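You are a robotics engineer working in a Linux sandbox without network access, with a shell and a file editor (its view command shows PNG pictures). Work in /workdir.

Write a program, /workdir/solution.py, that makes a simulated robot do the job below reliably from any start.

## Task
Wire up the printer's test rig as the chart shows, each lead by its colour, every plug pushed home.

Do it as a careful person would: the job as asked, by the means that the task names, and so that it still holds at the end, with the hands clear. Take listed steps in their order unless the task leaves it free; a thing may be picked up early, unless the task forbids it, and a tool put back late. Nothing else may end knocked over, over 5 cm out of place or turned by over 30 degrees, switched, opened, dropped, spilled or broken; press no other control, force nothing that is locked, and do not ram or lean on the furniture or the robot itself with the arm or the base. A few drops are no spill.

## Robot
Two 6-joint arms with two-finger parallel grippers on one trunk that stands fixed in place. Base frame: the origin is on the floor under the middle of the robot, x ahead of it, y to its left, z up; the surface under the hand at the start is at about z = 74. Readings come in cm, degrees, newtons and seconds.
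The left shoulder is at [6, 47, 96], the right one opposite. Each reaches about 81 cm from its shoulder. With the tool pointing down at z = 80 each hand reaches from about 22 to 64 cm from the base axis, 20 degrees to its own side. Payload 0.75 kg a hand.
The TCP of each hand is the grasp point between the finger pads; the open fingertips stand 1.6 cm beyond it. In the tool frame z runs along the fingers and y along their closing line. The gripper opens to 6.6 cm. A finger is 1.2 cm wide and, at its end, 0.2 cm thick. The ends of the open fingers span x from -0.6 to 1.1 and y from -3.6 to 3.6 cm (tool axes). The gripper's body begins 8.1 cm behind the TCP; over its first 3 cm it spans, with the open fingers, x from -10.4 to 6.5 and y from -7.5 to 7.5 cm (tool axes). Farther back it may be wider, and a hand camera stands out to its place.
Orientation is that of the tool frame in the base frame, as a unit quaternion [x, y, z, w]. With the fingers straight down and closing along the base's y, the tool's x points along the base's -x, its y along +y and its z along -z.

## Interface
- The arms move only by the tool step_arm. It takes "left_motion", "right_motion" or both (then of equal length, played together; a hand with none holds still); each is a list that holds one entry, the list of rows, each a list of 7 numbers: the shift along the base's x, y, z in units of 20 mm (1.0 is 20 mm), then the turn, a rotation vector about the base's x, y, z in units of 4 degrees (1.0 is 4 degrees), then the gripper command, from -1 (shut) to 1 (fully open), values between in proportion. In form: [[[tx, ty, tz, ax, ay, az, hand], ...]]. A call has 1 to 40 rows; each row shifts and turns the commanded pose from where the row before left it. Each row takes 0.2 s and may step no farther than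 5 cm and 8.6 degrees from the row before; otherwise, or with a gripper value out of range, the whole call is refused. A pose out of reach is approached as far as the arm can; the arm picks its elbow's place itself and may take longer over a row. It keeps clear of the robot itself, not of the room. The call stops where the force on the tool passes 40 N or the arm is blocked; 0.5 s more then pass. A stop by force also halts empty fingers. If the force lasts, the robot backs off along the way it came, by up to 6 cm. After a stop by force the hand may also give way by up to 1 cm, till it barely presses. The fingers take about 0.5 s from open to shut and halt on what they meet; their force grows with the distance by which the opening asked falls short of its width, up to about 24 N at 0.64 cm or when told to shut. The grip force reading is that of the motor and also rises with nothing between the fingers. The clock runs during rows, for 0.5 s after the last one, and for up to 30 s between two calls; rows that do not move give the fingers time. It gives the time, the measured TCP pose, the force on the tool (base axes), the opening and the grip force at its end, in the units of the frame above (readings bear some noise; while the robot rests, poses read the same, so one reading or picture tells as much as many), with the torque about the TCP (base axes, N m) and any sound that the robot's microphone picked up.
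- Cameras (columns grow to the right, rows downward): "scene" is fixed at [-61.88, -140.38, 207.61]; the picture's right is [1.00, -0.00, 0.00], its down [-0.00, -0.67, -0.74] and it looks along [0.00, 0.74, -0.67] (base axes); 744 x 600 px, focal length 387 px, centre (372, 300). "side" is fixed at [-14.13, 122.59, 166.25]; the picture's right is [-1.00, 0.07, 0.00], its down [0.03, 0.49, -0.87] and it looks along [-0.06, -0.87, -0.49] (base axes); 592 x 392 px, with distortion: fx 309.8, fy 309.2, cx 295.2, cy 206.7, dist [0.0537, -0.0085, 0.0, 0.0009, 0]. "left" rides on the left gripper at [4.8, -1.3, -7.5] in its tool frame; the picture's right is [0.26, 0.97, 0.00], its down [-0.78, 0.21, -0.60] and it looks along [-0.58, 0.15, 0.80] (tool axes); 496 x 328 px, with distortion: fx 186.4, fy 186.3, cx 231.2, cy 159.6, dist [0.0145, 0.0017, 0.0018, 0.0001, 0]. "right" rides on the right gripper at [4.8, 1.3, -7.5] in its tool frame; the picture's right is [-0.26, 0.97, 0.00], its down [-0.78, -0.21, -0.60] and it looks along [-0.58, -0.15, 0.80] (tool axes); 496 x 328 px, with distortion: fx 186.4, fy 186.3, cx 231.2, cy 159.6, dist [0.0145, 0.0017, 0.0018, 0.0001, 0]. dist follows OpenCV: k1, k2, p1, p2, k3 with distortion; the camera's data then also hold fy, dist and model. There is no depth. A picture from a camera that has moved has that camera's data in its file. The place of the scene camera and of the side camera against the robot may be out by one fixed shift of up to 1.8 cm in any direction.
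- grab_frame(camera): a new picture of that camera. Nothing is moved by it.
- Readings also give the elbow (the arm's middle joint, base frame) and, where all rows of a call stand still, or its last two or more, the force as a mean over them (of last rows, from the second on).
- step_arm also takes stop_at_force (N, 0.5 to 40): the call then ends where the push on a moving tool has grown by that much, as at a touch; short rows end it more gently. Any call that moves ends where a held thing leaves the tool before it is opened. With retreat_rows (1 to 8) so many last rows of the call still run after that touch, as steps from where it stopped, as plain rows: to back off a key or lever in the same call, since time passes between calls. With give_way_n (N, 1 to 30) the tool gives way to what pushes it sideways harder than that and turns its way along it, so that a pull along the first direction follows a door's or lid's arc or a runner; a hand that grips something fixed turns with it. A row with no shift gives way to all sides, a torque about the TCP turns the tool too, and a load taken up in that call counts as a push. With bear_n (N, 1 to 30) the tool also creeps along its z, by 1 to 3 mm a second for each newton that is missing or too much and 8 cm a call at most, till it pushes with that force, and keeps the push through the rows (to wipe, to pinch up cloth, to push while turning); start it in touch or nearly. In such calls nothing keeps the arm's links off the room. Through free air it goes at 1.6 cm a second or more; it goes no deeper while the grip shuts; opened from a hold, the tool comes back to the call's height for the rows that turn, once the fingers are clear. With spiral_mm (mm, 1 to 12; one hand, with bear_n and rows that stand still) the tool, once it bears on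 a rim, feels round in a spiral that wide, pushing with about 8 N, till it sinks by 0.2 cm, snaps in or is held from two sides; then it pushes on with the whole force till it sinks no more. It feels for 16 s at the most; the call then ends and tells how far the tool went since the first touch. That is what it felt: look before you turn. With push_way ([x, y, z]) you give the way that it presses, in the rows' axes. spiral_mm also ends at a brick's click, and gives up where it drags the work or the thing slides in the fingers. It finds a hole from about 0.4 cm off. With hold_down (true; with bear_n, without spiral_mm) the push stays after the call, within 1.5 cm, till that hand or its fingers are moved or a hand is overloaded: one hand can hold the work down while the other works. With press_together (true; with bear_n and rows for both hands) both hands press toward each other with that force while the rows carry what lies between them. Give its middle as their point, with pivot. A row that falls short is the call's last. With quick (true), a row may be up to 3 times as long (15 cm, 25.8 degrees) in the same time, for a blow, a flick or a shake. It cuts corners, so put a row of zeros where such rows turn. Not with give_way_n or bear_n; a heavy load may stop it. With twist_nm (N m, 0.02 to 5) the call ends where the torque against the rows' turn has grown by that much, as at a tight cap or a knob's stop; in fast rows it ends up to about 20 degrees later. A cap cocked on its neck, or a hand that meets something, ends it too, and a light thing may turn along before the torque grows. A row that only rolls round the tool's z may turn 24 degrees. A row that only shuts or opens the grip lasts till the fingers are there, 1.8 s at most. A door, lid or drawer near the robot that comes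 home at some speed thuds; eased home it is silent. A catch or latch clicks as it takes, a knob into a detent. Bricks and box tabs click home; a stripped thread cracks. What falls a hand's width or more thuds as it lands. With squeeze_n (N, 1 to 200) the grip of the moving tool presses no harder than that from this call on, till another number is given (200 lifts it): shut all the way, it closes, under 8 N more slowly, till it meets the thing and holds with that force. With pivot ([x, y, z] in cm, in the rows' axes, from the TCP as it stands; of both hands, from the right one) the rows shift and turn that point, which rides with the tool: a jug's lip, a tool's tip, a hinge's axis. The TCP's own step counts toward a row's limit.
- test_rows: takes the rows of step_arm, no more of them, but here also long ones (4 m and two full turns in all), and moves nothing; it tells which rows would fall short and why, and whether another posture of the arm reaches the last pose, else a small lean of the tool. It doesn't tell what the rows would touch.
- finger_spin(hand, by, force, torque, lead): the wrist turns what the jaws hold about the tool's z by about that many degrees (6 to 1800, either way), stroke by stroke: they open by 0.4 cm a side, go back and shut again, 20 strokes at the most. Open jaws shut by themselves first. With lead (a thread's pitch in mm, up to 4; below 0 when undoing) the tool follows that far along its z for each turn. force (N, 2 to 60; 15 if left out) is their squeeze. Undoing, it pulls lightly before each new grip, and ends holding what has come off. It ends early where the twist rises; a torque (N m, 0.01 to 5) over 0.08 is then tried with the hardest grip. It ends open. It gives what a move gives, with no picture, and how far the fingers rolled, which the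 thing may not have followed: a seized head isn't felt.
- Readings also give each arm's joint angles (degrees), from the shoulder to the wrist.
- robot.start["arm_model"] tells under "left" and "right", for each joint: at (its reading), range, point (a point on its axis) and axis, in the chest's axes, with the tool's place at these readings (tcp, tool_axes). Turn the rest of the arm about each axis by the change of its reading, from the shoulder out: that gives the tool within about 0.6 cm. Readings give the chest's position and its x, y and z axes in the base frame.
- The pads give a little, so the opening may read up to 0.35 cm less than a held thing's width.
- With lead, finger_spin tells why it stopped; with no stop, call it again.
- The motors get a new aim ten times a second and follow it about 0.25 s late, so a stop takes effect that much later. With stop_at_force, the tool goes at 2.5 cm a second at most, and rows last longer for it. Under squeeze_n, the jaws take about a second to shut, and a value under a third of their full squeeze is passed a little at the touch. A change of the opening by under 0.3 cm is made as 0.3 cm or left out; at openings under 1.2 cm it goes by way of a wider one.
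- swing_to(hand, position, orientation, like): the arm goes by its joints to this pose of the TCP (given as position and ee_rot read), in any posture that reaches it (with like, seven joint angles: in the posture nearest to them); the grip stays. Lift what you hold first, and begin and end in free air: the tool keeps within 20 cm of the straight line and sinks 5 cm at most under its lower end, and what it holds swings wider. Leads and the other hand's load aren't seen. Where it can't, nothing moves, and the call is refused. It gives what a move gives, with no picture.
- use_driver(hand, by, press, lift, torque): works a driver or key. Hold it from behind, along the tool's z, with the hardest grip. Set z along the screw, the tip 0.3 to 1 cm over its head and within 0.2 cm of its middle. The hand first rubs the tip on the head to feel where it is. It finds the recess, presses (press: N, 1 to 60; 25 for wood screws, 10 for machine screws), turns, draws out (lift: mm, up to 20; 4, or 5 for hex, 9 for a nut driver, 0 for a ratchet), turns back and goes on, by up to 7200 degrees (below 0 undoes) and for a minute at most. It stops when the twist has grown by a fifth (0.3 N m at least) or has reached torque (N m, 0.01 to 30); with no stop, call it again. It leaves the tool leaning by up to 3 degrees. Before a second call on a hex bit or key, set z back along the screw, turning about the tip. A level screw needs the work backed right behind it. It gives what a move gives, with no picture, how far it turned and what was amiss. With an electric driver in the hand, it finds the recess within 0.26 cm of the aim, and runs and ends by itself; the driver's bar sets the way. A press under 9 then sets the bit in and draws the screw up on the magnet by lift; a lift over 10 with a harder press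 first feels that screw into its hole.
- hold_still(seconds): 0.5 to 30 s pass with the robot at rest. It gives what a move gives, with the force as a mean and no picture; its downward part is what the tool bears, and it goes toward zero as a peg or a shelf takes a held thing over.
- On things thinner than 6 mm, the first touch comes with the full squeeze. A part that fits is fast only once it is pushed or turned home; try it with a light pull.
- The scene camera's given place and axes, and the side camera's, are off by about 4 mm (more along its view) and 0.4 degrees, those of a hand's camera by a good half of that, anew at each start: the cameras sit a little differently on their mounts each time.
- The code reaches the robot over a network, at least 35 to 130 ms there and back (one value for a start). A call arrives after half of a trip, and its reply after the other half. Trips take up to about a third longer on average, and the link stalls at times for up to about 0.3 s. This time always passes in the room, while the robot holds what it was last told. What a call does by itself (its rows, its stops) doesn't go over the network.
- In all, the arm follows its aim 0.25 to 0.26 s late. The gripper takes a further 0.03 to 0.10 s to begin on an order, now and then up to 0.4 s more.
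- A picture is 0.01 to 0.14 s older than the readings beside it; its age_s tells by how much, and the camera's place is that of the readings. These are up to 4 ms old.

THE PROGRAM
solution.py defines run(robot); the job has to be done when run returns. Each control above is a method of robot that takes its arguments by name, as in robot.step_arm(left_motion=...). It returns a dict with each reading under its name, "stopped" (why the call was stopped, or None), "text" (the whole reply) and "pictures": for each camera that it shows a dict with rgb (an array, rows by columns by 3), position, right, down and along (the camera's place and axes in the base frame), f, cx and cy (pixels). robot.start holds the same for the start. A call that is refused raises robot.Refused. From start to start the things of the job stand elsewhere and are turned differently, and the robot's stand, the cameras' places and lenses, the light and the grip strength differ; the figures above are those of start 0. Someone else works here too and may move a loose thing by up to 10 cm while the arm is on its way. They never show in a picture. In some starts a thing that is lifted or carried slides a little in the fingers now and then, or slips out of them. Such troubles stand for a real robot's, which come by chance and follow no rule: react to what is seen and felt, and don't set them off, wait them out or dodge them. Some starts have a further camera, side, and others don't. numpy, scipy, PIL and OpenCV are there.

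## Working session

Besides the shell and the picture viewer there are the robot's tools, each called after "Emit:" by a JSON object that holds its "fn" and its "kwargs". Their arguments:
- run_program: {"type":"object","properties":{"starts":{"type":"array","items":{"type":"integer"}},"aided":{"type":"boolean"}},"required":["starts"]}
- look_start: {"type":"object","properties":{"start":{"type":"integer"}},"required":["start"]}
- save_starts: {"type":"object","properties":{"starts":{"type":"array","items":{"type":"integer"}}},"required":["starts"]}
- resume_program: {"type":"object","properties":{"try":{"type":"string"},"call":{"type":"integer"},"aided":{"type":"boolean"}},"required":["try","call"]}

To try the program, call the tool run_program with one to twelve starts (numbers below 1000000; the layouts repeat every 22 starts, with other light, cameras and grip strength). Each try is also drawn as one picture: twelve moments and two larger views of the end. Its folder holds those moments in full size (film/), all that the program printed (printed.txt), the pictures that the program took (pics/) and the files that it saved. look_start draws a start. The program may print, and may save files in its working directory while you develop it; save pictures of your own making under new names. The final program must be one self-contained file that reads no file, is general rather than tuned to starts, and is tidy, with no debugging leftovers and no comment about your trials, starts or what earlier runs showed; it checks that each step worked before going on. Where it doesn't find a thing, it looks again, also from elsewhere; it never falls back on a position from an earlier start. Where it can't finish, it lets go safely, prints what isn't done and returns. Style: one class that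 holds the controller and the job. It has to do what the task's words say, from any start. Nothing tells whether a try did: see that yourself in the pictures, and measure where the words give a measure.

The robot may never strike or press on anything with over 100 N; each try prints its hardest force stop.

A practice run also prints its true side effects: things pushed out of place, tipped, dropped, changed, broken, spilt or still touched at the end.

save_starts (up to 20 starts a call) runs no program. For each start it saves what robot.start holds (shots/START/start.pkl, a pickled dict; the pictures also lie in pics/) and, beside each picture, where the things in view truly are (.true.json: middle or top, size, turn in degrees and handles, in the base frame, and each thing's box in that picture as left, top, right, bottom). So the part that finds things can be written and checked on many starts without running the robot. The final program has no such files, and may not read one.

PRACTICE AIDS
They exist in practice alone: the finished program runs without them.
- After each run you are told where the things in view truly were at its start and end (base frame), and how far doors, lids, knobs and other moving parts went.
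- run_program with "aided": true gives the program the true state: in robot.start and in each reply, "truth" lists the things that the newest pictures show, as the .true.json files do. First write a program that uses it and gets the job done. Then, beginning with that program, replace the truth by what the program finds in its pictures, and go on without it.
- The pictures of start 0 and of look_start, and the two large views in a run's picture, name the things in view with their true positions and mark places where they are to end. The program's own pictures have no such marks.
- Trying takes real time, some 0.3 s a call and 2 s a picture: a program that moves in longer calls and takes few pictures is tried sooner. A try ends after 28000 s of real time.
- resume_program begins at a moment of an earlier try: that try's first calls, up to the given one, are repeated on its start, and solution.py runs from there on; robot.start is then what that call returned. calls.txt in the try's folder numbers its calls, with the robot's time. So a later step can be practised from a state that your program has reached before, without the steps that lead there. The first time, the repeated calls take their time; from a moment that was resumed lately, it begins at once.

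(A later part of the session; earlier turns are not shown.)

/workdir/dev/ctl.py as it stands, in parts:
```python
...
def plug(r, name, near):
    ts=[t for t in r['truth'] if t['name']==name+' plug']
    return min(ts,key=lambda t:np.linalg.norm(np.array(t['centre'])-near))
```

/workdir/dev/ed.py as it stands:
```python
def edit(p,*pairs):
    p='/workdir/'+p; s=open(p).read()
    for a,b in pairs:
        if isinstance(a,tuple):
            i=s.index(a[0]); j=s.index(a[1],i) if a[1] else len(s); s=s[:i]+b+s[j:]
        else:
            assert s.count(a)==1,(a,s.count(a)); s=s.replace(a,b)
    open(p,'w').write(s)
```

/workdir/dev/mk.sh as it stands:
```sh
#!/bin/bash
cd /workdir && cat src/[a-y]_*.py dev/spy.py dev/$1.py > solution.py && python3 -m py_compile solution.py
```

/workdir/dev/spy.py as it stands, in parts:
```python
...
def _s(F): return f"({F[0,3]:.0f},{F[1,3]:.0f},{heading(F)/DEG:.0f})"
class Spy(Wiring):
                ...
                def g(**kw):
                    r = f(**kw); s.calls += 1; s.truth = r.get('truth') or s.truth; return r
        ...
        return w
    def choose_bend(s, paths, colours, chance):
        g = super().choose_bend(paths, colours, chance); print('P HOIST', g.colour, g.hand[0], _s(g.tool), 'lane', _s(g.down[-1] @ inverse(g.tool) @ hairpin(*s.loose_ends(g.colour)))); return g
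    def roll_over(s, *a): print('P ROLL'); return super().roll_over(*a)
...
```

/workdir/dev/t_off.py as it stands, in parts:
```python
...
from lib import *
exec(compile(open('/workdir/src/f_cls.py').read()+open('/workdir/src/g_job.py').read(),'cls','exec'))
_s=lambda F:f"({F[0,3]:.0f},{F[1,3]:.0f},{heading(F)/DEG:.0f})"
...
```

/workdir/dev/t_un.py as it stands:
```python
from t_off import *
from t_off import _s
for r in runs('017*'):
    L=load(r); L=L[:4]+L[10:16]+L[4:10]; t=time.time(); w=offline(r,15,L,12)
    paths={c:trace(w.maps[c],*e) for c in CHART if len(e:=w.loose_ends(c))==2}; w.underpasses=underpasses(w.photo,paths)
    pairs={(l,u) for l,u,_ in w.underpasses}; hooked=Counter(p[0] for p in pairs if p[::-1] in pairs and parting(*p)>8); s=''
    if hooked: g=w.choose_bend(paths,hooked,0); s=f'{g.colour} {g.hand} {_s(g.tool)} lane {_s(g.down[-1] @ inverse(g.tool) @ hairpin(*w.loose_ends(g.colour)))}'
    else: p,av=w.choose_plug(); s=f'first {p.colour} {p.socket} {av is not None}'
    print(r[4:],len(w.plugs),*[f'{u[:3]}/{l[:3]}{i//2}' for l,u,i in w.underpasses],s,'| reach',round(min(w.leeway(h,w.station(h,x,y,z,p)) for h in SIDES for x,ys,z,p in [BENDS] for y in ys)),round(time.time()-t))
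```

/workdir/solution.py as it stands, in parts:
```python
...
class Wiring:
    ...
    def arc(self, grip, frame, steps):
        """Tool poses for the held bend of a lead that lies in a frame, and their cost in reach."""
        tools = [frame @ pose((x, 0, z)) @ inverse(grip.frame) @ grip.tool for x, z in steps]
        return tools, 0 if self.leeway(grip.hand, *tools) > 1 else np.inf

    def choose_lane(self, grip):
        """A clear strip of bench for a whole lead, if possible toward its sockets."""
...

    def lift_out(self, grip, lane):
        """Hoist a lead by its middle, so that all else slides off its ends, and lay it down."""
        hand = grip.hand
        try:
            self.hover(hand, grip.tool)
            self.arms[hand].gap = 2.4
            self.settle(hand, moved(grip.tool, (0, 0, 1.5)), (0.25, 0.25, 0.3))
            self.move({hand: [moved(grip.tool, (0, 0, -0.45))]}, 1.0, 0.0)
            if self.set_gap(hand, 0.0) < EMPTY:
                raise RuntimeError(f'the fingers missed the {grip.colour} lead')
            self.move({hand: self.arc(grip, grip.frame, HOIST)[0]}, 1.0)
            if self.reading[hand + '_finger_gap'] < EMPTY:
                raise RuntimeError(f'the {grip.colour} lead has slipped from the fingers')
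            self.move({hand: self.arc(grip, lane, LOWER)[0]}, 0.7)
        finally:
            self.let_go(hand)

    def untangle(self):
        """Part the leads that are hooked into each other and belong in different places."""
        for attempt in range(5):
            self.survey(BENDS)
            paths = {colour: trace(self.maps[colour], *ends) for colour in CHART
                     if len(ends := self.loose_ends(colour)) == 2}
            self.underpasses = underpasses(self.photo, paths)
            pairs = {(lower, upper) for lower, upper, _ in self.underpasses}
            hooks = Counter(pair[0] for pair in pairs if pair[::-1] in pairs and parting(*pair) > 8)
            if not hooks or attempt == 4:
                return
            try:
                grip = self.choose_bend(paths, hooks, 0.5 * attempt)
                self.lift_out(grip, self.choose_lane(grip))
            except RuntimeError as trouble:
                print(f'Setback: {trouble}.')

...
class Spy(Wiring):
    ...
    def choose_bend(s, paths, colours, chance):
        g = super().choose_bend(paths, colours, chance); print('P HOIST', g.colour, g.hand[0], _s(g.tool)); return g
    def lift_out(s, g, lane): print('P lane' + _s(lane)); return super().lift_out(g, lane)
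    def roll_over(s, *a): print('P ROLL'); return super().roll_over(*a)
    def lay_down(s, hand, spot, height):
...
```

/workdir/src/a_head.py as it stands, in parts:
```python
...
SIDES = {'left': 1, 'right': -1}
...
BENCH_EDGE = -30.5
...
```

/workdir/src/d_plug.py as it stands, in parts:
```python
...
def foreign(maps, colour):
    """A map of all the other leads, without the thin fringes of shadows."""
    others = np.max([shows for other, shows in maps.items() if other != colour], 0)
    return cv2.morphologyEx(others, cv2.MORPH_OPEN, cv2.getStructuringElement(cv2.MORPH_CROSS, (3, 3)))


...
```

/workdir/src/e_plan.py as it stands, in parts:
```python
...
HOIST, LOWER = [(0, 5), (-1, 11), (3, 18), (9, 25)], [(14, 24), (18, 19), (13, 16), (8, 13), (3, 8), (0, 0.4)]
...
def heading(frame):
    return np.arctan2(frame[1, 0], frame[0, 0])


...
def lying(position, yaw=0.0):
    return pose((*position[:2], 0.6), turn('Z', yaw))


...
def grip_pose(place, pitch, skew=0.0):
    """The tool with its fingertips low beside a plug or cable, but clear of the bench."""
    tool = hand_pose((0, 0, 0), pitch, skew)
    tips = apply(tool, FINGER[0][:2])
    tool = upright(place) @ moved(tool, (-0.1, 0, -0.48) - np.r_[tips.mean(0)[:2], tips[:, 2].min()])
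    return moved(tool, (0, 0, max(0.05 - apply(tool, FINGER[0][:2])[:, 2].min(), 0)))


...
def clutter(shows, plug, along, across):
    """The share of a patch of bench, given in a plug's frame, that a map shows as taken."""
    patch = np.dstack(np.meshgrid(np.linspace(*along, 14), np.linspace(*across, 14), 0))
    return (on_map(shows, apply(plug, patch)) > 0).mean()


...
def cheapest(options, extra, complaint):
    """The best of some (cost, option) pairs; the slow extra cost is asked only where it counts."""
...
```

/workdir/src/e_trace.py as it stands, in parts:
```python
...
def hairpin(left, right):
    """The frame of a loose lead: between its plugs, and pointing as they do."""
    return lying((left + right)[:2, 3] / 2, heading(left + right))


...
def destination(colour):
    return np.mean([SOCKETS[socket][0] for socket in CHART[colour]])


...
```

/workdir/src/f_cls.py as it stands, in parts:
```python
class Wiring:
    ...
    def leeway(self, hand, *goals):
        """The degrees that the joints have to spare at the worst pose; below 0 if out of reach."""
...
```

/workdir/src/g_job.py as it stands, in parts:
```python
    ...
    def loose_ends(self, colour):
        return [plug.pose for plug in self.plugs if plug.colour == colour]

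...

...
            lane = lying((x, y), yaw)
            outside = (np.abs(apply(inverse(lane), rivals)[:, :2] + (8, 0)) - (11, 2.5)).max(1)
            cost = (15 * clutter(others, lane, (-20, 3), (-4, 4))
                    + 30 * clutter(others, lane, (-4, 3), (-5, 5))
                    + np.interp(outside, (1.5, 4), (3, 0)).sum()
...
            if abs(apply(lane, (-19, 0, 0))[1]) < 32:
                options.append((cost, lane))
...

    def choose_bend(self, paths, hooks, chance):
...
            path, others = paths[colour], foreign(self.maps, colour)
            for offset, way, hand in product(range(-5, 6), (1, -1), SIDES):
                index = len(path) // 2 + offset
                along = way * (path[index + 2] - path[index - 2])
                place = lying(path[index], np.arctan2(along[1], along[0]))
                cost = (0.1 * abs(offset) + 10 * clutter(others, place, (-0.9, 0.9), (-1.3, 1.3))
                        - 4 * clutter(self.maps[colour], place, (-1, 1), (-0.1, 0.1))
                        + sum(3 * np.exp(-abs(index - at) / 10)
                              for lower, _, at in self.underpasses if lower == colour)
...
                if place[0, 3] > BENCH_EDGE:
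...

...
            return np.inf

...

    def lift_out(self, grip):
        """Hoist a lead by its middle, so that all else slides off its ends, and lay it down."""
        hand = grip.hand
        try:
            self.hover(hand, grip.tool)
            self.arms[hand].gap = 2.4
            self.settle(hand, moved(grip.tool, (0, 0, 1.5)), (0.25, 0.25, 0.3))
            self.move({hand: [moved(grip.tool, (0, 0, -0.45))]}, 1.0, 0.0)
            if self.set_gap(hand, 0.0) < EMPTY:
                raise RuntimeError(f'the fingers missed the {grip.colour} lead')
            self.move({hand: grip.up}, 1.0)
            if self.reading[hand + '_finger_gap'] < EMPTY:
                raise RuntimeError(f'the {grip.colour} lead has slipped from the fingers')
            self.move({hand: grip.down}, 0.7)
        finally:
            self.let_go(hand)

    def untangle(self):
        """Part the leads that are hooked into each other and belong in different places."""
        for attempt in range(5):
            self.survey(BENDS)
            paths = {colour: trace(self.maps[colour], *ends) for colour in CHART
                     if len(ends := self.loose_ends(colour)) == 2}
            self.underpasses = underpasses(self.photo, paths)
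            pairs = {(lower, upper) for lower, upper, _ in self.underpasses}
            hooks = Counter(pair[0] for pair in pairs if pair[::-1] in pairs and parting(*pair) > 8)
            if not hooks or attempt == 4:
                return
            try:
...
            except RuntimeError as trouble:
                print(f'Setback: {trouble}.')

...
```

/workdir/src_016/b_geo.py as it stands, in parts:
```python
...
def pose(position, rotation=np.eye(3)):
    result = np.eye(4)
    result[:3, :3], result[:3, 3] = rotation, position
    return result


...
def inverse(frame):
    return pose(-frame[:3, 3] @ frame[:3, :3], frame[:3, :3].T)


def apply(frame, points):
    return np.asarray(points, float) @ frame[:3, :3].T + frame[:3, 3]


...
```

```bash
cd /workdir/dev; python3 - <<'E'
from ed import *
edit('src/g_job.py',
 (("    def choose_bend","    def lift_out"),'''    def lanes(self, colour):
        """The best strips of bench for a whole lead and their costs: clear, and near its sockets."""
        others, options = foreign(self.maps, colour), []
        rivals = [plug.pose[:3, 3] for plug in self.plugs if plug.colour != colour]
        for x, y, yaw in product((-7.5, -10), range(-30, 31), np.arange(-0.6, 0.61, 0.15)):
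            lane = lying((x, y), yaw)
            outside = (np.abs(apply(inverse(lane), rivals)[:, :2] + (8, 0)) - (11, 2.5)).max(1)
            cost = (15 * clutter(others, lane, (-20, 3), (-4, 4))
                    + 30 * clutter(others, lane, (-4, 3), (-5, 5))
                    + np.interp(outside, (1.5, 4), (3, 0)).sum()
                    + 0.8 * abs(yaw) + 0.1 * abs(y - destination(colour)))
            if abs(apply(lane, (-19, 0, 0))[1]) < 32:
                options.append((cost, lane))
        return sorted(options, key=lambda entry: entry[0])[:80]

    def choose_bend(self, paths, hooks, chance):
        """The lead to lift out, a grip near its middle that is far from what lies on it, and a lane."""
        options, lanes = [], {colour: self.lanes(colour) for colour in hooks}
        for colour in sorted(hooks):
            path, others = paths[colour], foreign(self.maps, colour)
            for offset, way, hand in product(range(-5, 6), (1, -1), SIDES):
                index = len(path) // 2 + offset
                along = way * (path[index + 2] - path[index - 2])
                place = lying(path[index], np.arctan2(along[1], along[0]))
                cost = (0.1 * abs(offset) + 10 * clutter(others, place, (-0.9, 0.9), (-1.3, 1.3))
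                        - 4 * clutter(self.maps[colour], place, (-1, 1), (-0.1, 0.1))
                        + sum(3 * np.exp(-abs(index - at) / 10)
                              for lower, _, at in self.underpasses if lower == colour)
                        + 0.05 * abs(heading(place)) - 2 * hooks[colour] + chance * self.random.random())
                if place[0, 3] > BENCH_EDGE:
                    options.append((cost, SimpleNamespace(colour=colour, hand=hand, tool=grip_pose(place, 0))))

        def lane_cost(grip):
            start = hairpin(*self.loose_ends(grip.colour))
            held = inverse(start) @ grip.tool
            grip.up = [start @ pose((x, 0, z)) @ held for x, z in HOIST]
            for cost, lane in lanes[grip.colour] if self.leeway(grip.hand, grip.tool, *grip.up) > 1 else ():
                grip.down = [lane @ pose((x, 0, z)) @ held for x, z in LOWER]
                if self.leeway(grip.hand, *grip.down) > 1:
                    return 0.3 * cost
            return np.inf

        return cheapest(options, lane_cost, 'the hooked leads cannot be got at')

'''),
 ("def lift_out(self, grip, lane)","def lift_out(self, grip)"),
 ("self.arc(grip, grip.frame, HOIST)[0]","grip.up"),("self.arc(grip, lane, LOWER)[0]","grip.down"),
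 ('''                grip = self.choose_bend(paths, hooks, 0.5 * attempt)
                self.lift_out(grip, self.choose_lane(grip))''','''                self.lift_out(self.choose_bend(paths, hooks, 0.5 * attempt))'''))
edit('dev/spy.py',("    def lift_out(s, g, lane): print('P lane' + _s(lane)); return super().lift_out(g, lane)\n",""),
 ("_s(g.tool)); return g","_s(g.tool), 'lane', _s(g.down[-1] @ inverse(g.tool) @ hairpin(*s.loose_ends(g.colour)))); return g"))
edit('dev/t_un.py',("_s(w.choose_lane(g))","_s(g.down[-1] @ inverse(g.tool) @ hairpin(*w.loose_ends(g.colour)))"))
E
sed -i '$d' t_un.py; python3 t_un.py; ./mk.sh e9
```

```text
start0 10 yel/gre9 gre/yel15 gre/yel28 gre/yel34 green right (-29,-5,102) lane (-8,-13,26) | reach 10 4
start12 10 red/gre30 gre/red19 bla/yel7 yel/bla12 yel/bla31 yel/bla34 yellow right (-24,6,-123) lane (-7,-8,0) | reach 10 10
start13 10 yel/gre27 yel/gre32 bla/gre16 gre/yel31 gre/bla27 green right (-27,3,-135) lane (-8,-9,9) | reach 10 4
start15 10 bla/yel18 yel/bla28 black left (-28,16,-125) lane (-8,16,-9) | reach 10 4
start16 10 bla/yel21 first blue X False | reach 10 3
start7 10 bla/yel16 yel/bla30 black left (-23,1,109) lane (-8,18,0) | reach 5 3
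```

Emit:
{"fn": "run_program", "kwargs": {"starts": [0,7,12,13,15,16,2,3,30,28,36,40], "aided": true}}

```text
start 0: the program ran to its end; ended at 976 s after 727 calls; force stops 2, the hardest at 40 N; side effects: none; picture: runs/019_start0/film.png
truly, at the start (base frame, cm): black lead middle [37.4, 6.6, 74.3]; black plug middle [46.2, 14.7, 74.6], turned -59.0 degrees; black plug middle [48.7, 10.4, 74.6], turned -59.0 degrees; blue lead middle [38.7, 31.0, 74.3]; blue plug middle [49.7, 35.7, 74.6], turned -79.0 degrees; blue plug middle [50.6, 30.8, 74.6], turned -79.0 degrees; green lead middle [31.6, -5.3, 74.4]; green plug middle [42.9, -8.9, 74.6], turned -121.0 degrees; green plug middle [40.3, -13.4, 74.6], turned -121.0 degrees; red lead middle [36.8, -30.5, 74.3]; red plug middle [48.1, -26.2, 74.6], turned -81.0 degrees; red plug middle [48.8, -31.1, 74.6], turned -81.0 degrees; yellow lead middle [34.6, -7.1, 74.4]; yellow plug middle [43.2, 1.2, 74.6], turned -60.0 degrees; yellow plug middle [46.0, -3.0, 74.6], turned -58.0 degrees; thumb nut middle [41.5, 47.0, 74.5], turned -90.0 degrees
truly, at the end (base frame, cm): black lead middle [41.7, 20.3, 75.6]; black plug middle [52.2, 30.0, 77.4], turned -90.0 degrees; black plug middle [52.2, 10.5, 77.4], turned -91.0 degrees; blue lead middle [41.0, 13.6, 75.8]; blue plug middle [52.2, 20.0, 77.4], turned -90.0 degrees; blue plug middle [52.2, 7.2, 77.4], turned -91.0 degrees; green lead middle [41.2, -7.4, 75.7]; green plug middle [52.3, 0.3, 77.4], turned -90.0 degrees; red lead middle [41.5, -11.9, 75.8]; red plug middle [52.5, -3.1, 77.4], turned -90.0 degrees; red plug middle [52.5, -21.0, 77.4], turned -90.0 degrees; yellow lead middle [42.1, -17.1, 75.7]; yellow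 plug middle [52.5, -6.5, 77.4], turned -90.0 degrees; yellow plug middle [52.5, -28.0, 77.4], turned -90.0 degrees; thumb nut middle [41.5, 47.0, 74.5], turned -90.0 degrees; star nut middle [45.5, -46.5, 74.6], turned -70.0 degrees

start 7: the program ran to its end; ended at 877 s after 661 calls; force stops 0; side effects: none; picture: runs/019_start7/film.png
truly, at the start (base frame, cm): black lead middle [38.1, 16.3, 74.4]; black plug middle [48.0, 22.8, 74.6], turned -68.0 degrees; black plug middle [50.0, 18.2, 74.6], turned -68.0 degrees; blue lead middle [33.5, 45.6, 74.3]; blue plug middle [45.3, 44.6, 74.6], turned -107.0 degrees; blue plug middle [43.8, 39.8, 74.6], turned -107.0 degrees; green lead middle [28.2, -4.6, 74.3]; green plug middle [37.9, 2.2, 74.6], turned -67.0 degrees; green plug middle [39.9, -2.4, 74.6], turned -67.0 degrees; red lead middle [37.9, -17.6, 74.3]; red plug middle [49.0, -13.0, 74.6], turned -79.0 degrees; red plug middle [50.0, -17.9, 74.6], turned -79.0 degrees; yellow lead middle [35.3, 12.0, 74.3]; yellow plug middle [47.3, 13.1, 74.6], turned -96.0 degrees; yellow plug middle [46.7, 8.1, 74.6], turned -96.0 degrees; star nut middle [45.5, -36.5, 74.6], turned -70.0 degrees
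truly, at the end (base frame, cm): black lead middle [41.7, 30.2, 75.7]; black plug middle [52.2, 40.0, 77.4], turned -89.0 degrees; black plug middle [52.3, 20.5, 77.4], turned -90.0 degrees; blue lead middle [41.0, 23.5, 75.8]; blue plug middle [52.2, 30.0, 77.4], turned -90.0 degrees; blue plug middle [52.2, 17.2, 77.4], turned -90.0 degrees; green lead middle [41.2, 3.1, 75.6]; green plug middle [52.2, 10.3, 77.4], turned -90.0 degrees; green plug middle [52.2, -4.0, 77.4], turned -90.0 degrees; red lead middle [41.8, -3.4, 75.7]; red plug middle [52.4, 6.9, 77.4], turned -90.0 degrees; red plug middle [52.5, -11.0, 77.4], turned -90.0 degrees; yellow lead middle [42.2, -6.2, 75.9]; yellow plug middle [52.5, 3.5, 77.4], turned -90.0 degrees; yellow plug middle [52.5, -18.0, 77.4], turned -90.0 degrees; star nut middle [45.5, -36.5, 74.6], turned -70.0 degrees

start 12: the program ran to its end; ended at 1092 s after 815 calls; force stops 1, the hardest at 53 N; side effects: none; picture: runs/019_start12/film.png
truly, at the start (base frame, cm): black lead middle [34.0, -4.0, 74.3]; black plug middle [40.9, 6.0, 74.6], turned -45.0 degrees; black plug middle [44.0, 2.0, 74.6], turned -49.0 degrees; blue lead middle [32.0, 15.7, 74.3]; blue plug middle [43.3, 19.3, 74.6], turned -84.0 degrees; blue plug middle [43.8, 14.3, 74.6], turned -84.0 degrees; green lead middle [29.8, -19.1, 74.3]; green plug middle [41.8, -18.4, 74.6], turned -98.0 degrees; green plug middle [40.8, -23.2, 74.6], turned -99.0 degrees; red lead middle [29.1, -24.8, 74.4]; red plug middle [40.5, -27.8, 74.6], turned -117.0 degrees; red plug middle [38.8, -32.3, 74.6], turned -117.0 degrees; yellow lead middle [30.5, -0.4, 74.4]; yellow plug middle [41.9, -3.5, 74.6], turned -114.0 degrees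; yellow plug middle [40.5, -7.2, 74.6], turned -116.0 degrees; thumb nut middle [36.5, 42.0, 74.5], turned -90.0 degrees
truly, at the end (base frame, cm): black lead middle [38.3, 15.1, 76.3]; black plug middle [47.3, 25.0, 77.4], turned 91.0 degrees; black plug middle [47.3, 5.5, 77.4], turned 90.0 degrees; blue lead middle [36.1, 9.5, 75.7]; blue plug middle [47.3, 15.0, 77.4], turned -90.0 degrees; green lead middle [37.0, -14.3, 76.4]; green plug middle [47.3, -4.7, 77.4], turned -90.0 degrees; green plug middle [47.3, -19.0, 77.4], turned -90.0 degrees; red lead middle [36.5, -17.0, 75.7]; red plug middle [47.4, -8.1, 77.4], turned -90.0 degrees; red plug middle [47.4, -26.0, 77.4], turned -91.0 degrees; yellow lead middle [37.7, -21.0, 76.1]; yellow plug middle [47.4, -11.5, 77.4], turned -90.0 degrees; yellow plug middle [47.4, -33.0, 77.4], turned -90.0 degrees; hot end fan middle [48.0, 43.5, 74.5], turned -105.0 degrees; star nut middle [40.5, -51.5, 74.6], turned -70.0 degrees

start 13: the program ran to its end; ended at 1274 s after 900 calls; force stops 1, the hardest at 40 N; side effects: none; picture: runs/019_start13/film.png
truly, at the start (base frame, cm): black lead middle [27.1, 7.8, 74.4]; black plug middle [38.0, 13.4, 74.6], turned -74.0 degrees; black plug middle [38.7, 8.3, 74.6], turned -72.0 degrees; blue lead middle [36.5, 32.6, 74.3]; blue plug middle [48.4, 33.1, 74.6], turned -100.0 degrees; blue plug middle [47.6, 28.1, 74.6], turned -100.0 degrees; green lead middle [32.3, 0.0, 74.5]; green plug middle [43.2, -5.3, 74.6], turned -129.0 degrees; green plug middle [39.8, -9.1, 74.6], turned -126.0 degrees; red lead middle [34.7, -22.6, 74.3]; red plug middle [46.5, -25.0, 74.6], turned -114.0 degrees; red plug middle [44.5, -29.6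, 74.6], turned -114.0 degrees; yellow lead middle [35.9, 0.2, 74.4]; yellow plug middle [46.2, 6.4, 74.6], turned -72.0 degrees; yellow plug middle [47.9, 1.8, 74.6], turned -70.0 degrees; star nut middle [45.5, -46.5, 74.6], turned -70.0 degrees
truly, at the end (base frame, cm): black lead middle [42.0, 18.4, 76.6]; black plug middle [52.2, 29.9, 77.4], turned -87.0 degrees; black plug middle [36.0, 19.9, 75.0], turned 29.0 degrees; blue lead middle [41.1, 13.7, 75.4]; blue plug middle [52.2, 20.0, 77.4], turned -90.0 degrees; blue plug middle [52.2, 7.1, 77.4], turned -90.0 degrees; green lead middle [39.6, 2.6, 75.0]; green plug middle [43.2, -2.4, 74.9], turned -145.0 degrees; green plug middle [42.3, -11.8, 74.6], turned -127.0 degrees; red lead middle [41.5, -11.7, 75.6]; red plug middle [52.4, -3.1, 77.4], turned -89.0 degrees; red plug middle [52.4, -21.0, 77.4], turned -91.0 degrees; yellow lead middle [40.3, 7.7, 74.7]; yellow plug middle [51.2, 19.6, 74.6], turned -54.0 degrees; yellow plug middle [44.8, -8.0, 74.9], turned -148.0 degrees; thumb nut middle [41.5, 47.0, 74.5], turned -90.0 degrees

start 15: the program ran to its end; ended at 889 s after 677 calls; force stops 0; side effects: none; picture: runs/019_start15/film.png
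truly, at the start (base frame, cm): black lead middle [32.6, 22.3, 74.4]; black plug middle [43.9, 26.2, 74.6], turned -81.0 degrees; black plug middle [44.5, 21.2, 74.6], turned -84.0 degrees; blue lead middle [34.1, 29.5, 74.3]; blue plug middle [44.0, 36.1, 74.6], turned -68.0 degrees; blue plug middle [45.8, 31.4, 74.6], turned -68.0 degrees; green lead middle [33.3, 2.5, 74.3]; green plug middle [44.9, -0.3, 74.6], turned -116.0 degrees; green plug middle [42.7, -4.8, 74.6], turned -116.0 degrees; red lead middle [38.1, -11.8, 74.3]; red plug middle [50.1, -12.5, 74.6], turned -105.0 degrees; red plug middle [48.8, -17.3, 74.6], turned -105.0 degrees; yellow lead middle [31.6, 16.5, 74.4]; yellow plug middle [44.0, 13.3, 74.6], turned -111.0 degrees; yellow plug middle [40.3, 9.4, 74.6], turned -110.0 degrees; star nut middle [45.5, -41.5, 74.6], turned -70.0 degrees
truly, at the end (base frame, cm): black lead middle [41.8, 24.1, 75.9]; black plug middle [52.3, 35.0, 77.4], turned -90.0 degrees; black plug middle [52.2, 15.5, 77.5], turned -90.0 degrees; blue lead middle [41.3, 19.9, 75.9]; blue plug middle [52.3, 25.0, 77.4], turned -90.0 degrees; blue plug middle [52.3, 12.1, 77.4], turned -90.0 degrees; green lead middle [41.2, -1.8, 75.7]; green plug middle [52.2, 5.3, 77.4], turned -90.0 degrees; green plug middle [52.2, -9.0, 77.4], turned -90.0 degrees; red lead middle [41.5, -7.1, 75.8]; red plug middle [52.5, 1.9, 77.4], turned -90.0 degrees; red plug middle [52.4, -16.0, 77.4], turned -90.0 degrees; yellow lead middle [42.0, -12.3, 75.9]; yellow plug middle [52.4, -1.5, 77.4], turned -89.0 degrees; yellow plug middle [52.4, -23.0, 77.4], turned -90.0 degrees; star nut middle [45.5, -41.5, 74.6], turned -70.0 degrees

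start 16: the program ran to its end; ended at 792 s after 553 calls; force stops 0; side effects: none; picture: runs/019_start16/film.png
truly, at the start (base frame, cm): black lead middle [29.5, 4.9, 74.4]; black plug middle [41.4, 6.4, 74.6], turned -93.0 degrees; black plug middle [40.8, 1.6, 74.6], turned -96.0 degrees; blue lead middle [39.4, 24.6, 74.3]; blue plug middle [50.8, 27.8, 74.6], turned -86.0 degrees; blue plug middle [51.1, 22.8, 74.6], turned -87.0 degrees; green lead middle [31.3, -13.2, 74.3]; green plug middle [40.3, -5.4, 74.6], turned -61.0 degrees; green plug middle [42.7, -9.8, 74.6], turned -61.0 degrees; red lead middle [29.4, -21.6, 74.3]; red plug middle [40.1, -16.1, 74.6], turned -75.0 degrees; red plug middle [41.4, -20.9, 74.6], turned -75.0 degrees; yellow lead middle [36.4, 1.9, 74.3]; yellow plug middle [48.5, 1.2, 74.6], turned -105.0 degrees; yellow plug middle [47.0, -3.6, 74.6], turned -103.0 degrees; star nut middle [45.5, -46.5, 74.6], turned -70.0 degrees
truly, at the end (base frame, cm): black lead middle [41.7, 20.4, 75.9]; black plug middle [52.3, 30.0, 77.4], turned -90.0 degrees; black plug middle [52.3, 10.5, 77.4], turned -91.0 degrees; blue lead middle [41.0, 13.5, 75.7]; blue plug middle [52.2, 20.0, 77.4], turned -90.0 degrees; blue plug middle [52.2, 7.1, 77.4], turned -90.0 degrees; green lead middle [42.5, -9.3, 76.0]; green plug middle [52.2, 0.3, 77.4], turned -89.0 degrees; green plug middle [52.3, -14.0, 77.4], turned -90.0 degrees; red lead middle [41.5, -12.3, 75.8]; red plug middle [52.4, -3.1, 77.4], turned -89.0 degrees; red plug middle [52.5, -21.0, 77.4], turned -90.0 degrees; yellow lead middle [42.2, -16.3, 75.8]; yellow plug middle [52.5, -6.5, 77.4], turned -90.0 degrees; yellow plug middle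 [52.5, -28.0, 77.4], turned -90.0 degrees; thumb nut middle [41.5, 47.0, 74.5], turned -90.0 degrees

start 2: the program ran to its end; ended at 804 s after 584 calls; force stops 0; side effects: none; picture: runs/019_start2/film.png
truly, at the start (base frame, cm): black lead middle [28.9, 22.6, 74.3]; black plug middle [40.8, 23.0, 74.6], turned -100.0 degrees; black plug middle [39.9, 18.1, 74.6], turned -100.0 degrees; blue lead middle [29.9, 32.5, 74.3]; blue plug middle [40.4, 38.0, 74.6], turned -75.0 degrees; blue plug middle [41.8, 33.2, 74.6], turned -75.0 degrees; green lead middle [27.2, -1.8, 74.3]; green plug middle [38.9, -2.3, 74.6], turned -104.0 degrees; green plug middle [37.8, -7.4, 74.6], turned -107.0 degrees; red lead middle [29.9, -11.4, 74.3]; red plug middle [41.4, -15.2, 74.6], turned -120.0 degrees; red plug middle [38.9, -19.5, 74.6], turned -120.0 degrees; yellow lead middle [29.3, 2.3, 74.4]; yellow plug middle [39.5, 8.6, 74.6], turned -71.0 degrees; yellow plug middle [41.3, 4.0, 74.6], turned -70.0 degrees; thumb nut middle [36.5, 52.0, 74.5], turned -90.0 degrees
truly, at the end (base frame, cm): black lead middle [36.8, 24.1, 75.8]; black plug middle [47.3, 35.0, 77.4], turned -89.0 degrees; black plug middle [47.3, 15.5, 77.4], turned -90.0 degrees; blue lead middle [36.3, 20.0, 75.9]; blue plug middle [47.3, 25.0, 77.4], turned -90.0 degrees; blue plug middle [47.2, 12.1, 77.4], turned -90.0 degrees; green lead middle [36.2, -2.3, 75.7]; green plug middle [47.3, 5.3, 77.4], turned -90.0 degrees; green plug middle [47.3, -9.0, 77.4], turned -90.0 degrees; red lead middle [36.5, -6.9, 75.8]; red plug middle [47.5, 1.9, 77.4], turned -90.0 degrees; red plug middle [47.5, -16.0, 77.4], turned -90.0 degrees; yellow lead middle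 [37.1, -12.1, 75.8]; yellow plug middle [47.5, -1.5, 77.4], turned -90.0 degrees; yellow plug middle [47.5, -23.0, 77.4], turned -90.0 degrees; star nut middle [40.5, -41.5, 74.6], turned -70.0 degrees

start 3: the program ran to its end; ended at 680 s after 510 calls; force stops 0; side effects: none; picture: runs/019_start3/film.png
truly, at the start (base frame, cm): black lead middle [38.3, 22.7, 74.3]; black plug middle [50.2, 24.1, 74.6], turned -95.0 degrees; black plug middle [49.7, 19.1, 74.6], turned -96.0 degrees; blue lead middle [30.9, 30.8, 74.3]; blue plug middle [42.6, 32.7, 74.6], turned -93.0 degrees; blue plug middle [42.4, 27.7, 74.6], turned -93.0 degrees; green lead middle [28.8, 3.5, 74.3]; green plug middle [40.3, 6.5, 74.6], turned -88.0 degrees; green plug middle [40.5, 1.5, 74.6], turned -88.0 degrees; red lead middle [31.2, -23.8, 74.3]; red plug middle [40.9, -16.6, 74.6], turned -66.0 degrees; red plug middle [43.0, -21.2, 74.6], turned -66.0 degrees; yellow lead middle [35.6, 6.0, 74.5]; yellow plug middle [45.0, 13.3, 74.6], turned -65.0 degrees; yellow plug middle [47.1, 8.8, 74.6], turned -65.0 degrees; thumb nut middle [41.5, 52.0, 74.5], turned -90.0 degrees
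truly, at the end (base frame, cm): black lead middle [41.9, 24.1, 75.8]; black plug middle [52.3, 35.0, 77.4], turned -90.0 degrees; black plug middle [52.3, 15.5, 77.4], turned -90.0 degrees; blue lead middle [41.3, 19.9, 75.9]; blue plug middle [52.2, 25.0, 77.4], turned -90.0 degrees; blue plug middle [52.3, 12.1, 77.4], turned -90.0 degrees; green lead middle [44.1, -5.7, 76.1]; green plug middle [52.2, 5.3, 77.4], turned -88.0 degrees; green plug middle [52.3, -9.0, 77.4], turned -90.0 degrees; red lead middle [42.4, -9.6, 75.6]; red plug middle [52.4, 1.9, 77.4], turned -89.0 degrees; red plug middle [52.5, -16.0, 77.4], turned -90.0 degrees; yellow lead middle [43.0, -10.2, 76.3]; yellow plug middle [52.4, -1.5, 77.4], turned -90.0 degrees; yellow plug middle [52.4, -23.0, 77.4], turned -90.0 degrees; star nut middle [45.5, -41.5, 74.6], turned -70.0 degrees

start 30: the program ran to its end; ended at 602 s after 449 calls; force stops 0; side effects: none; picture: runs/019_start30/film.png
truly, at the start (base frame, cm): black lead middle [27.0, 7.8, 74.3]; black plug middle [38.0, 12.3, 74.6], turned -80.0 degrees; black plug middle [38.9, 7.4, 74.6], turned -80.0 degrees; blue lead middle [34.0, 30.9, 74.3]; blue plug middle [45.6, 28.3, 74.6], turned -114.0 degrees; blue plug middle [43.6, 23.8, 74.6], turned -115.0 degrees; green lead middle [34.3, -6.1, 74.4]; green plug middle [46.0, -4.9, 74.6], turned -98.0 degrees; green plug middle [45.8, -9.9, 74.6], turned -95.0 degrees; red lead middle [36.3, -25.0, 74.3]; red plug middle [46.8, -19.2, 74.6], turned -73.0 degrees; red plug middle [48.3, -24.0, 74.6], turned -73.0 degrees; yellow lead middle [39.1, -2.3, 74.3]; yellow plug middle [46.9, 7.0, 74.6], turned -52.0 degrees; yellow plug middle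 [49.9, 3.0, 74.6], turned -52.0 degrees; thumb nut middle [41.5, 47.0, 74.5], turned -90.0 degrees
truly, at the end (base frame, cm): black lead middle [41.8, 19.4, 75.8]; black plug middle [52.3, 30.0, 77.4], turned -89.0 degrees; black plug middle [52.3, 10.5, 77.4], turned -90.0 degrees; blue lead middle [41.6, 15.9, 75.7]; blue plug middle [52.3, 20.0, 77.4], turned -90.0 degrees; blue plug middle [52.3, 7.1, 77.4], turned -90.0 degrees; green lead middle [41.1, -7.1, 75.6]; green plug middle [52.2, 0.2, 77.4], turned -87.0 degrees; green plug middle [52.3, -14.0, 77.4], turned -90.0 degrees; red lead middle [42.0, -13.2, 75.9]; red plug middle [52.5, -3.1, 77.4], turned -90.0 degrees; red plug middle [52.4, -21.0, 77.4], turned -90.0 degrees; yellow lead middle [42.0, -16.6, 75.9]; yellow plug middle [52.5, -6.5, 77.4], turned -90.0 degrees; yellow plug middle [52.4, -28.0, 77.4], turned -90.0 degrees; thumb nut middle [41.5, 47.0, 74.5], turned -90.0 degrees

start 28: the program ran to its end; ended at 595 s after 448 calls; force stops 0; side effects: none; picture: runs/019_start28/film.png
truly, at the start (base frame, cm): black lead middle [28.9, 19.3, 74.4]; black plug middle [40.1, 14.5, 74.6], turned -126.0 degrees; black plug middle [36.6, 10.4, 74.6], turned -124.0 degrees; blue lead middle [25.9, 32.4, 74.3]; blue plug middle [36.8, 27.7, 74.6], turned -126.0 degrees; blue plug middle [33.9, 23.6, 74.6], turned -126.0 degrees; green lead middle [38.8, -3.0, 74.3]; green plug middle [49.1, 2.9, 74.6], turned -72.0 degrees; green plug middle [50.7, -1.9, 74.6], turned -72.0 degrees; red lead middle [30.7, -14.0, 74.3]; red plug middle [41.5, -19.5, 74.6], turned -129.0 degrees; red plug middle [38.4, -23.3, 74.6], turned -129.0 degrees; yellow lead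 middle [33.1, 11.3, 74.3]; yellow plug middle [44.6, 8.5, 74.6], turned -120.0 degrees; yellow plug middle [42.7, 3.8, 74.6], turned -117.0 degrees; thumb nut middle [41.5, 47.0, 74.5], turned -90.0 degrees
truly, at the end (base frame, cm): black lead middle [41.7, 20.2, 75.8]; black plug middle [52.3, 30.0, 77.4], turned -89.0 degrees; black plug middle [52.3, 10.5, 77.4], turned -90.0 degrees; blue lead middle [41.0, 13.5, 75.8]; blue plug middle [52.2, 20.0, 77.4], turned -90.0 degrees; blue plug middle [52.2, 7.1, 77.4], turned -90.0 degrees; green lead middle [41.1, -6.7, 75.7]; green plug middle [52.2, 0.4, 77.4], turned -92.0 degrees; green plug middle [52.3, -14.0, 77.4], turned -90.0 degrees; red lead middle [41.5, -12.0, 76.0]; red plug middle [52.4, -3.1, 77.4], turned -90.0 degrees; red plug middle [52.5, -21.0, 77.4], turned -90.0 degrees; yellow lead middle [42.1, -17.2, 75.7]; yellow plug middle [52.5, -6.5, 77.4], turned -90.0 degrees; yellow plug middle [52.5, -28.0, 77.4], turned -90.0 degrees; thumb nut middle [41.5, 47.0, 74.5], turned -90.0 degrees

start 36: the program ran to its end; ended at 1179 s after 878 calls; force stops 0; side effects: none; picture: runs/019_start36/film.png
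truly, at the start (base frame, cm): black lead middle [29.0, 12.5, 74.3]; black plug middle [39.8, 17.7, 74.6], turned -76.0 degrees; black plug middle [41.0, 12.8, 74.6], turned -76.0 degrees; blue lead middle [34.5, 27.5, 74.3]; blue plug middle [43.5, 35.3, 74.6], turned -61.0 degrees; blue plug middle [45.9, 30.9, 74.6], turned -61.0 degrees; green lead middle [31.4, 2.2, 74.3]; green plug middle [43.2, 3.3, 74.6], turned -97.0 degrees; green plug middle [42.7, -1.6, 74.6], turned -97.0 degrees; red lead middle [37.9, -14.8, 74.3]; red plug middle [49.9, -13.5, 74.6], turned -96.0 degrees; red plug middle [49.4, -18.4, 74.6], turned -96.0 degrees; yellow lead middle [36.2, 16.4, 74.7]; yellow plug middle [48.0, 17.2, 74.6], turned -98.0 degrees; yellow plug middle [47.3, 12.3, 74.6], turned -98.0 degrees; star nut middle [45.5, -36.5, 74.6], turned -70.0 degrees
truly, at the end (base frame, cm): black lead middle [38.1, 30.0, 75.0]; black plug middle [52.3, 40.0, 77.4], turned -89.0 degrees; black plug middle [40.9, 13.5, 74.6], turned -140.0 degrees; blue lead middle [41.1, 24.3, 75.8]; blue plug middle [52.3, 30.0, 77.4], turned -90.0 degrees; blue plug middle [52.3, 17.1, 77.4], turned -90.0 degrees; green lead middle [41.2, 2.3, 75.7]; green plug middle [52.3, 10.3, 77.4], turned -90.0 degrees; green plug middle [52.2, -4.0, 77.4], turned -91.0 degrees; red lead middle [41.7, -2.7, 76.1]; red plug middle [52.4, 6.9, 77.4], turned -90.0 degrees; red plug middle [52.5, -11.0, 77.4], turned -90.0 degrees; yellow lead middle [42.1, -5.9, 76.0]; yellow plug middle [52.4, 3.5, 77.4], turned -89.0 degrees; yellow plug middle [52.4, -17.9, 77.4], turned -93.0 degrees; star nut middle [45.5, -36.5, 74.6], turned -70.0 degrees

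start 40: the program ran to its end; ended at 701 s after 524 calls; force stops 0; side effects: none; picture: runs/019_start40/film.png
truly, at the start (base frame, cm): black lead middle [40.3, 4.4, 74.3]; black plug middle [48.9, 12.7, 74.6], turned -58.0 degrees; black plug middle [51.5, 8.4, 74.6], turned -58.0 degrees; blue lead middle [38.8, 22.5, 74.3]; blue plug middle [49.4, 27.8, 74.6], turned -76.0 degrees; blue plug middle [50.6, 22.9, 74.6], turned -76.0 degrees; green lead middle [38.1, -16.1, 74.3]; green plug middle [49.0, -11.5, 74.6], turned -79.0 degrees; green plug middle [50.0, -16.4, 74.6], turned -79.0 degrees; red lead middle [39.1, -28.6, 74.3]; red plug middle [50.3, -24.2, 74.6], turned -80.0 degrees; red plug middle [51.1, -29.1, 74.6], turned -81.0 degrees; yellow lead middle [35.5, -0.8, 74.4]; yellow plug middle [45.5, 6.0, 74.6], turned -68.0 degrees; yellow plug middle [47.4, 1.3, 74.6], turned -67.0 degrees; thumb nut middle [41.5, 47.0, 74.5], turned -90.0 degrees
truly, at the end (base frame, cm): black lead middle [41.8, 19.3, 75.9]; black plug middle [52.3, 30.0, 77.4], turned -89.0 degrees; black plug middle [52.3, 10.5, 77.4], turned -91.0 degrees; blue lead middle [41.3, 15.1, 75.9]; blue plug middle [52.3, 20.0, 77.4], turned -90.0 degrees; blue plug middle [52.2, 7.1, 77.4], turned -91.0 degrees; green lead middle [42.6, -9.6, 76.0]; green plug middle [52.3, 0.3, 77.4], turned -90.0 degrees; green plug middle [52.3, -14.0, 77.4], turned -90.0 degrees; red lead middle [41.5, -12.0, 75.7]; red plug middle [52.4, -3.1, 77.4], turned -90.0 degrees; red plug middle [52.5, -21.0, 77.4], turned -90.0 degrees; yellow lead middle [42.1, -16.4, 76.0]; yellow plug middle [52.5, -6.5, 77.4], turned -90.0 degrees; yellow plug middle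 [52.5, -28.0, 77.4], turned -90.0 degrees; thumb nut middle [41.5, 47.0, 74.5], turned -90.0 degrees
```

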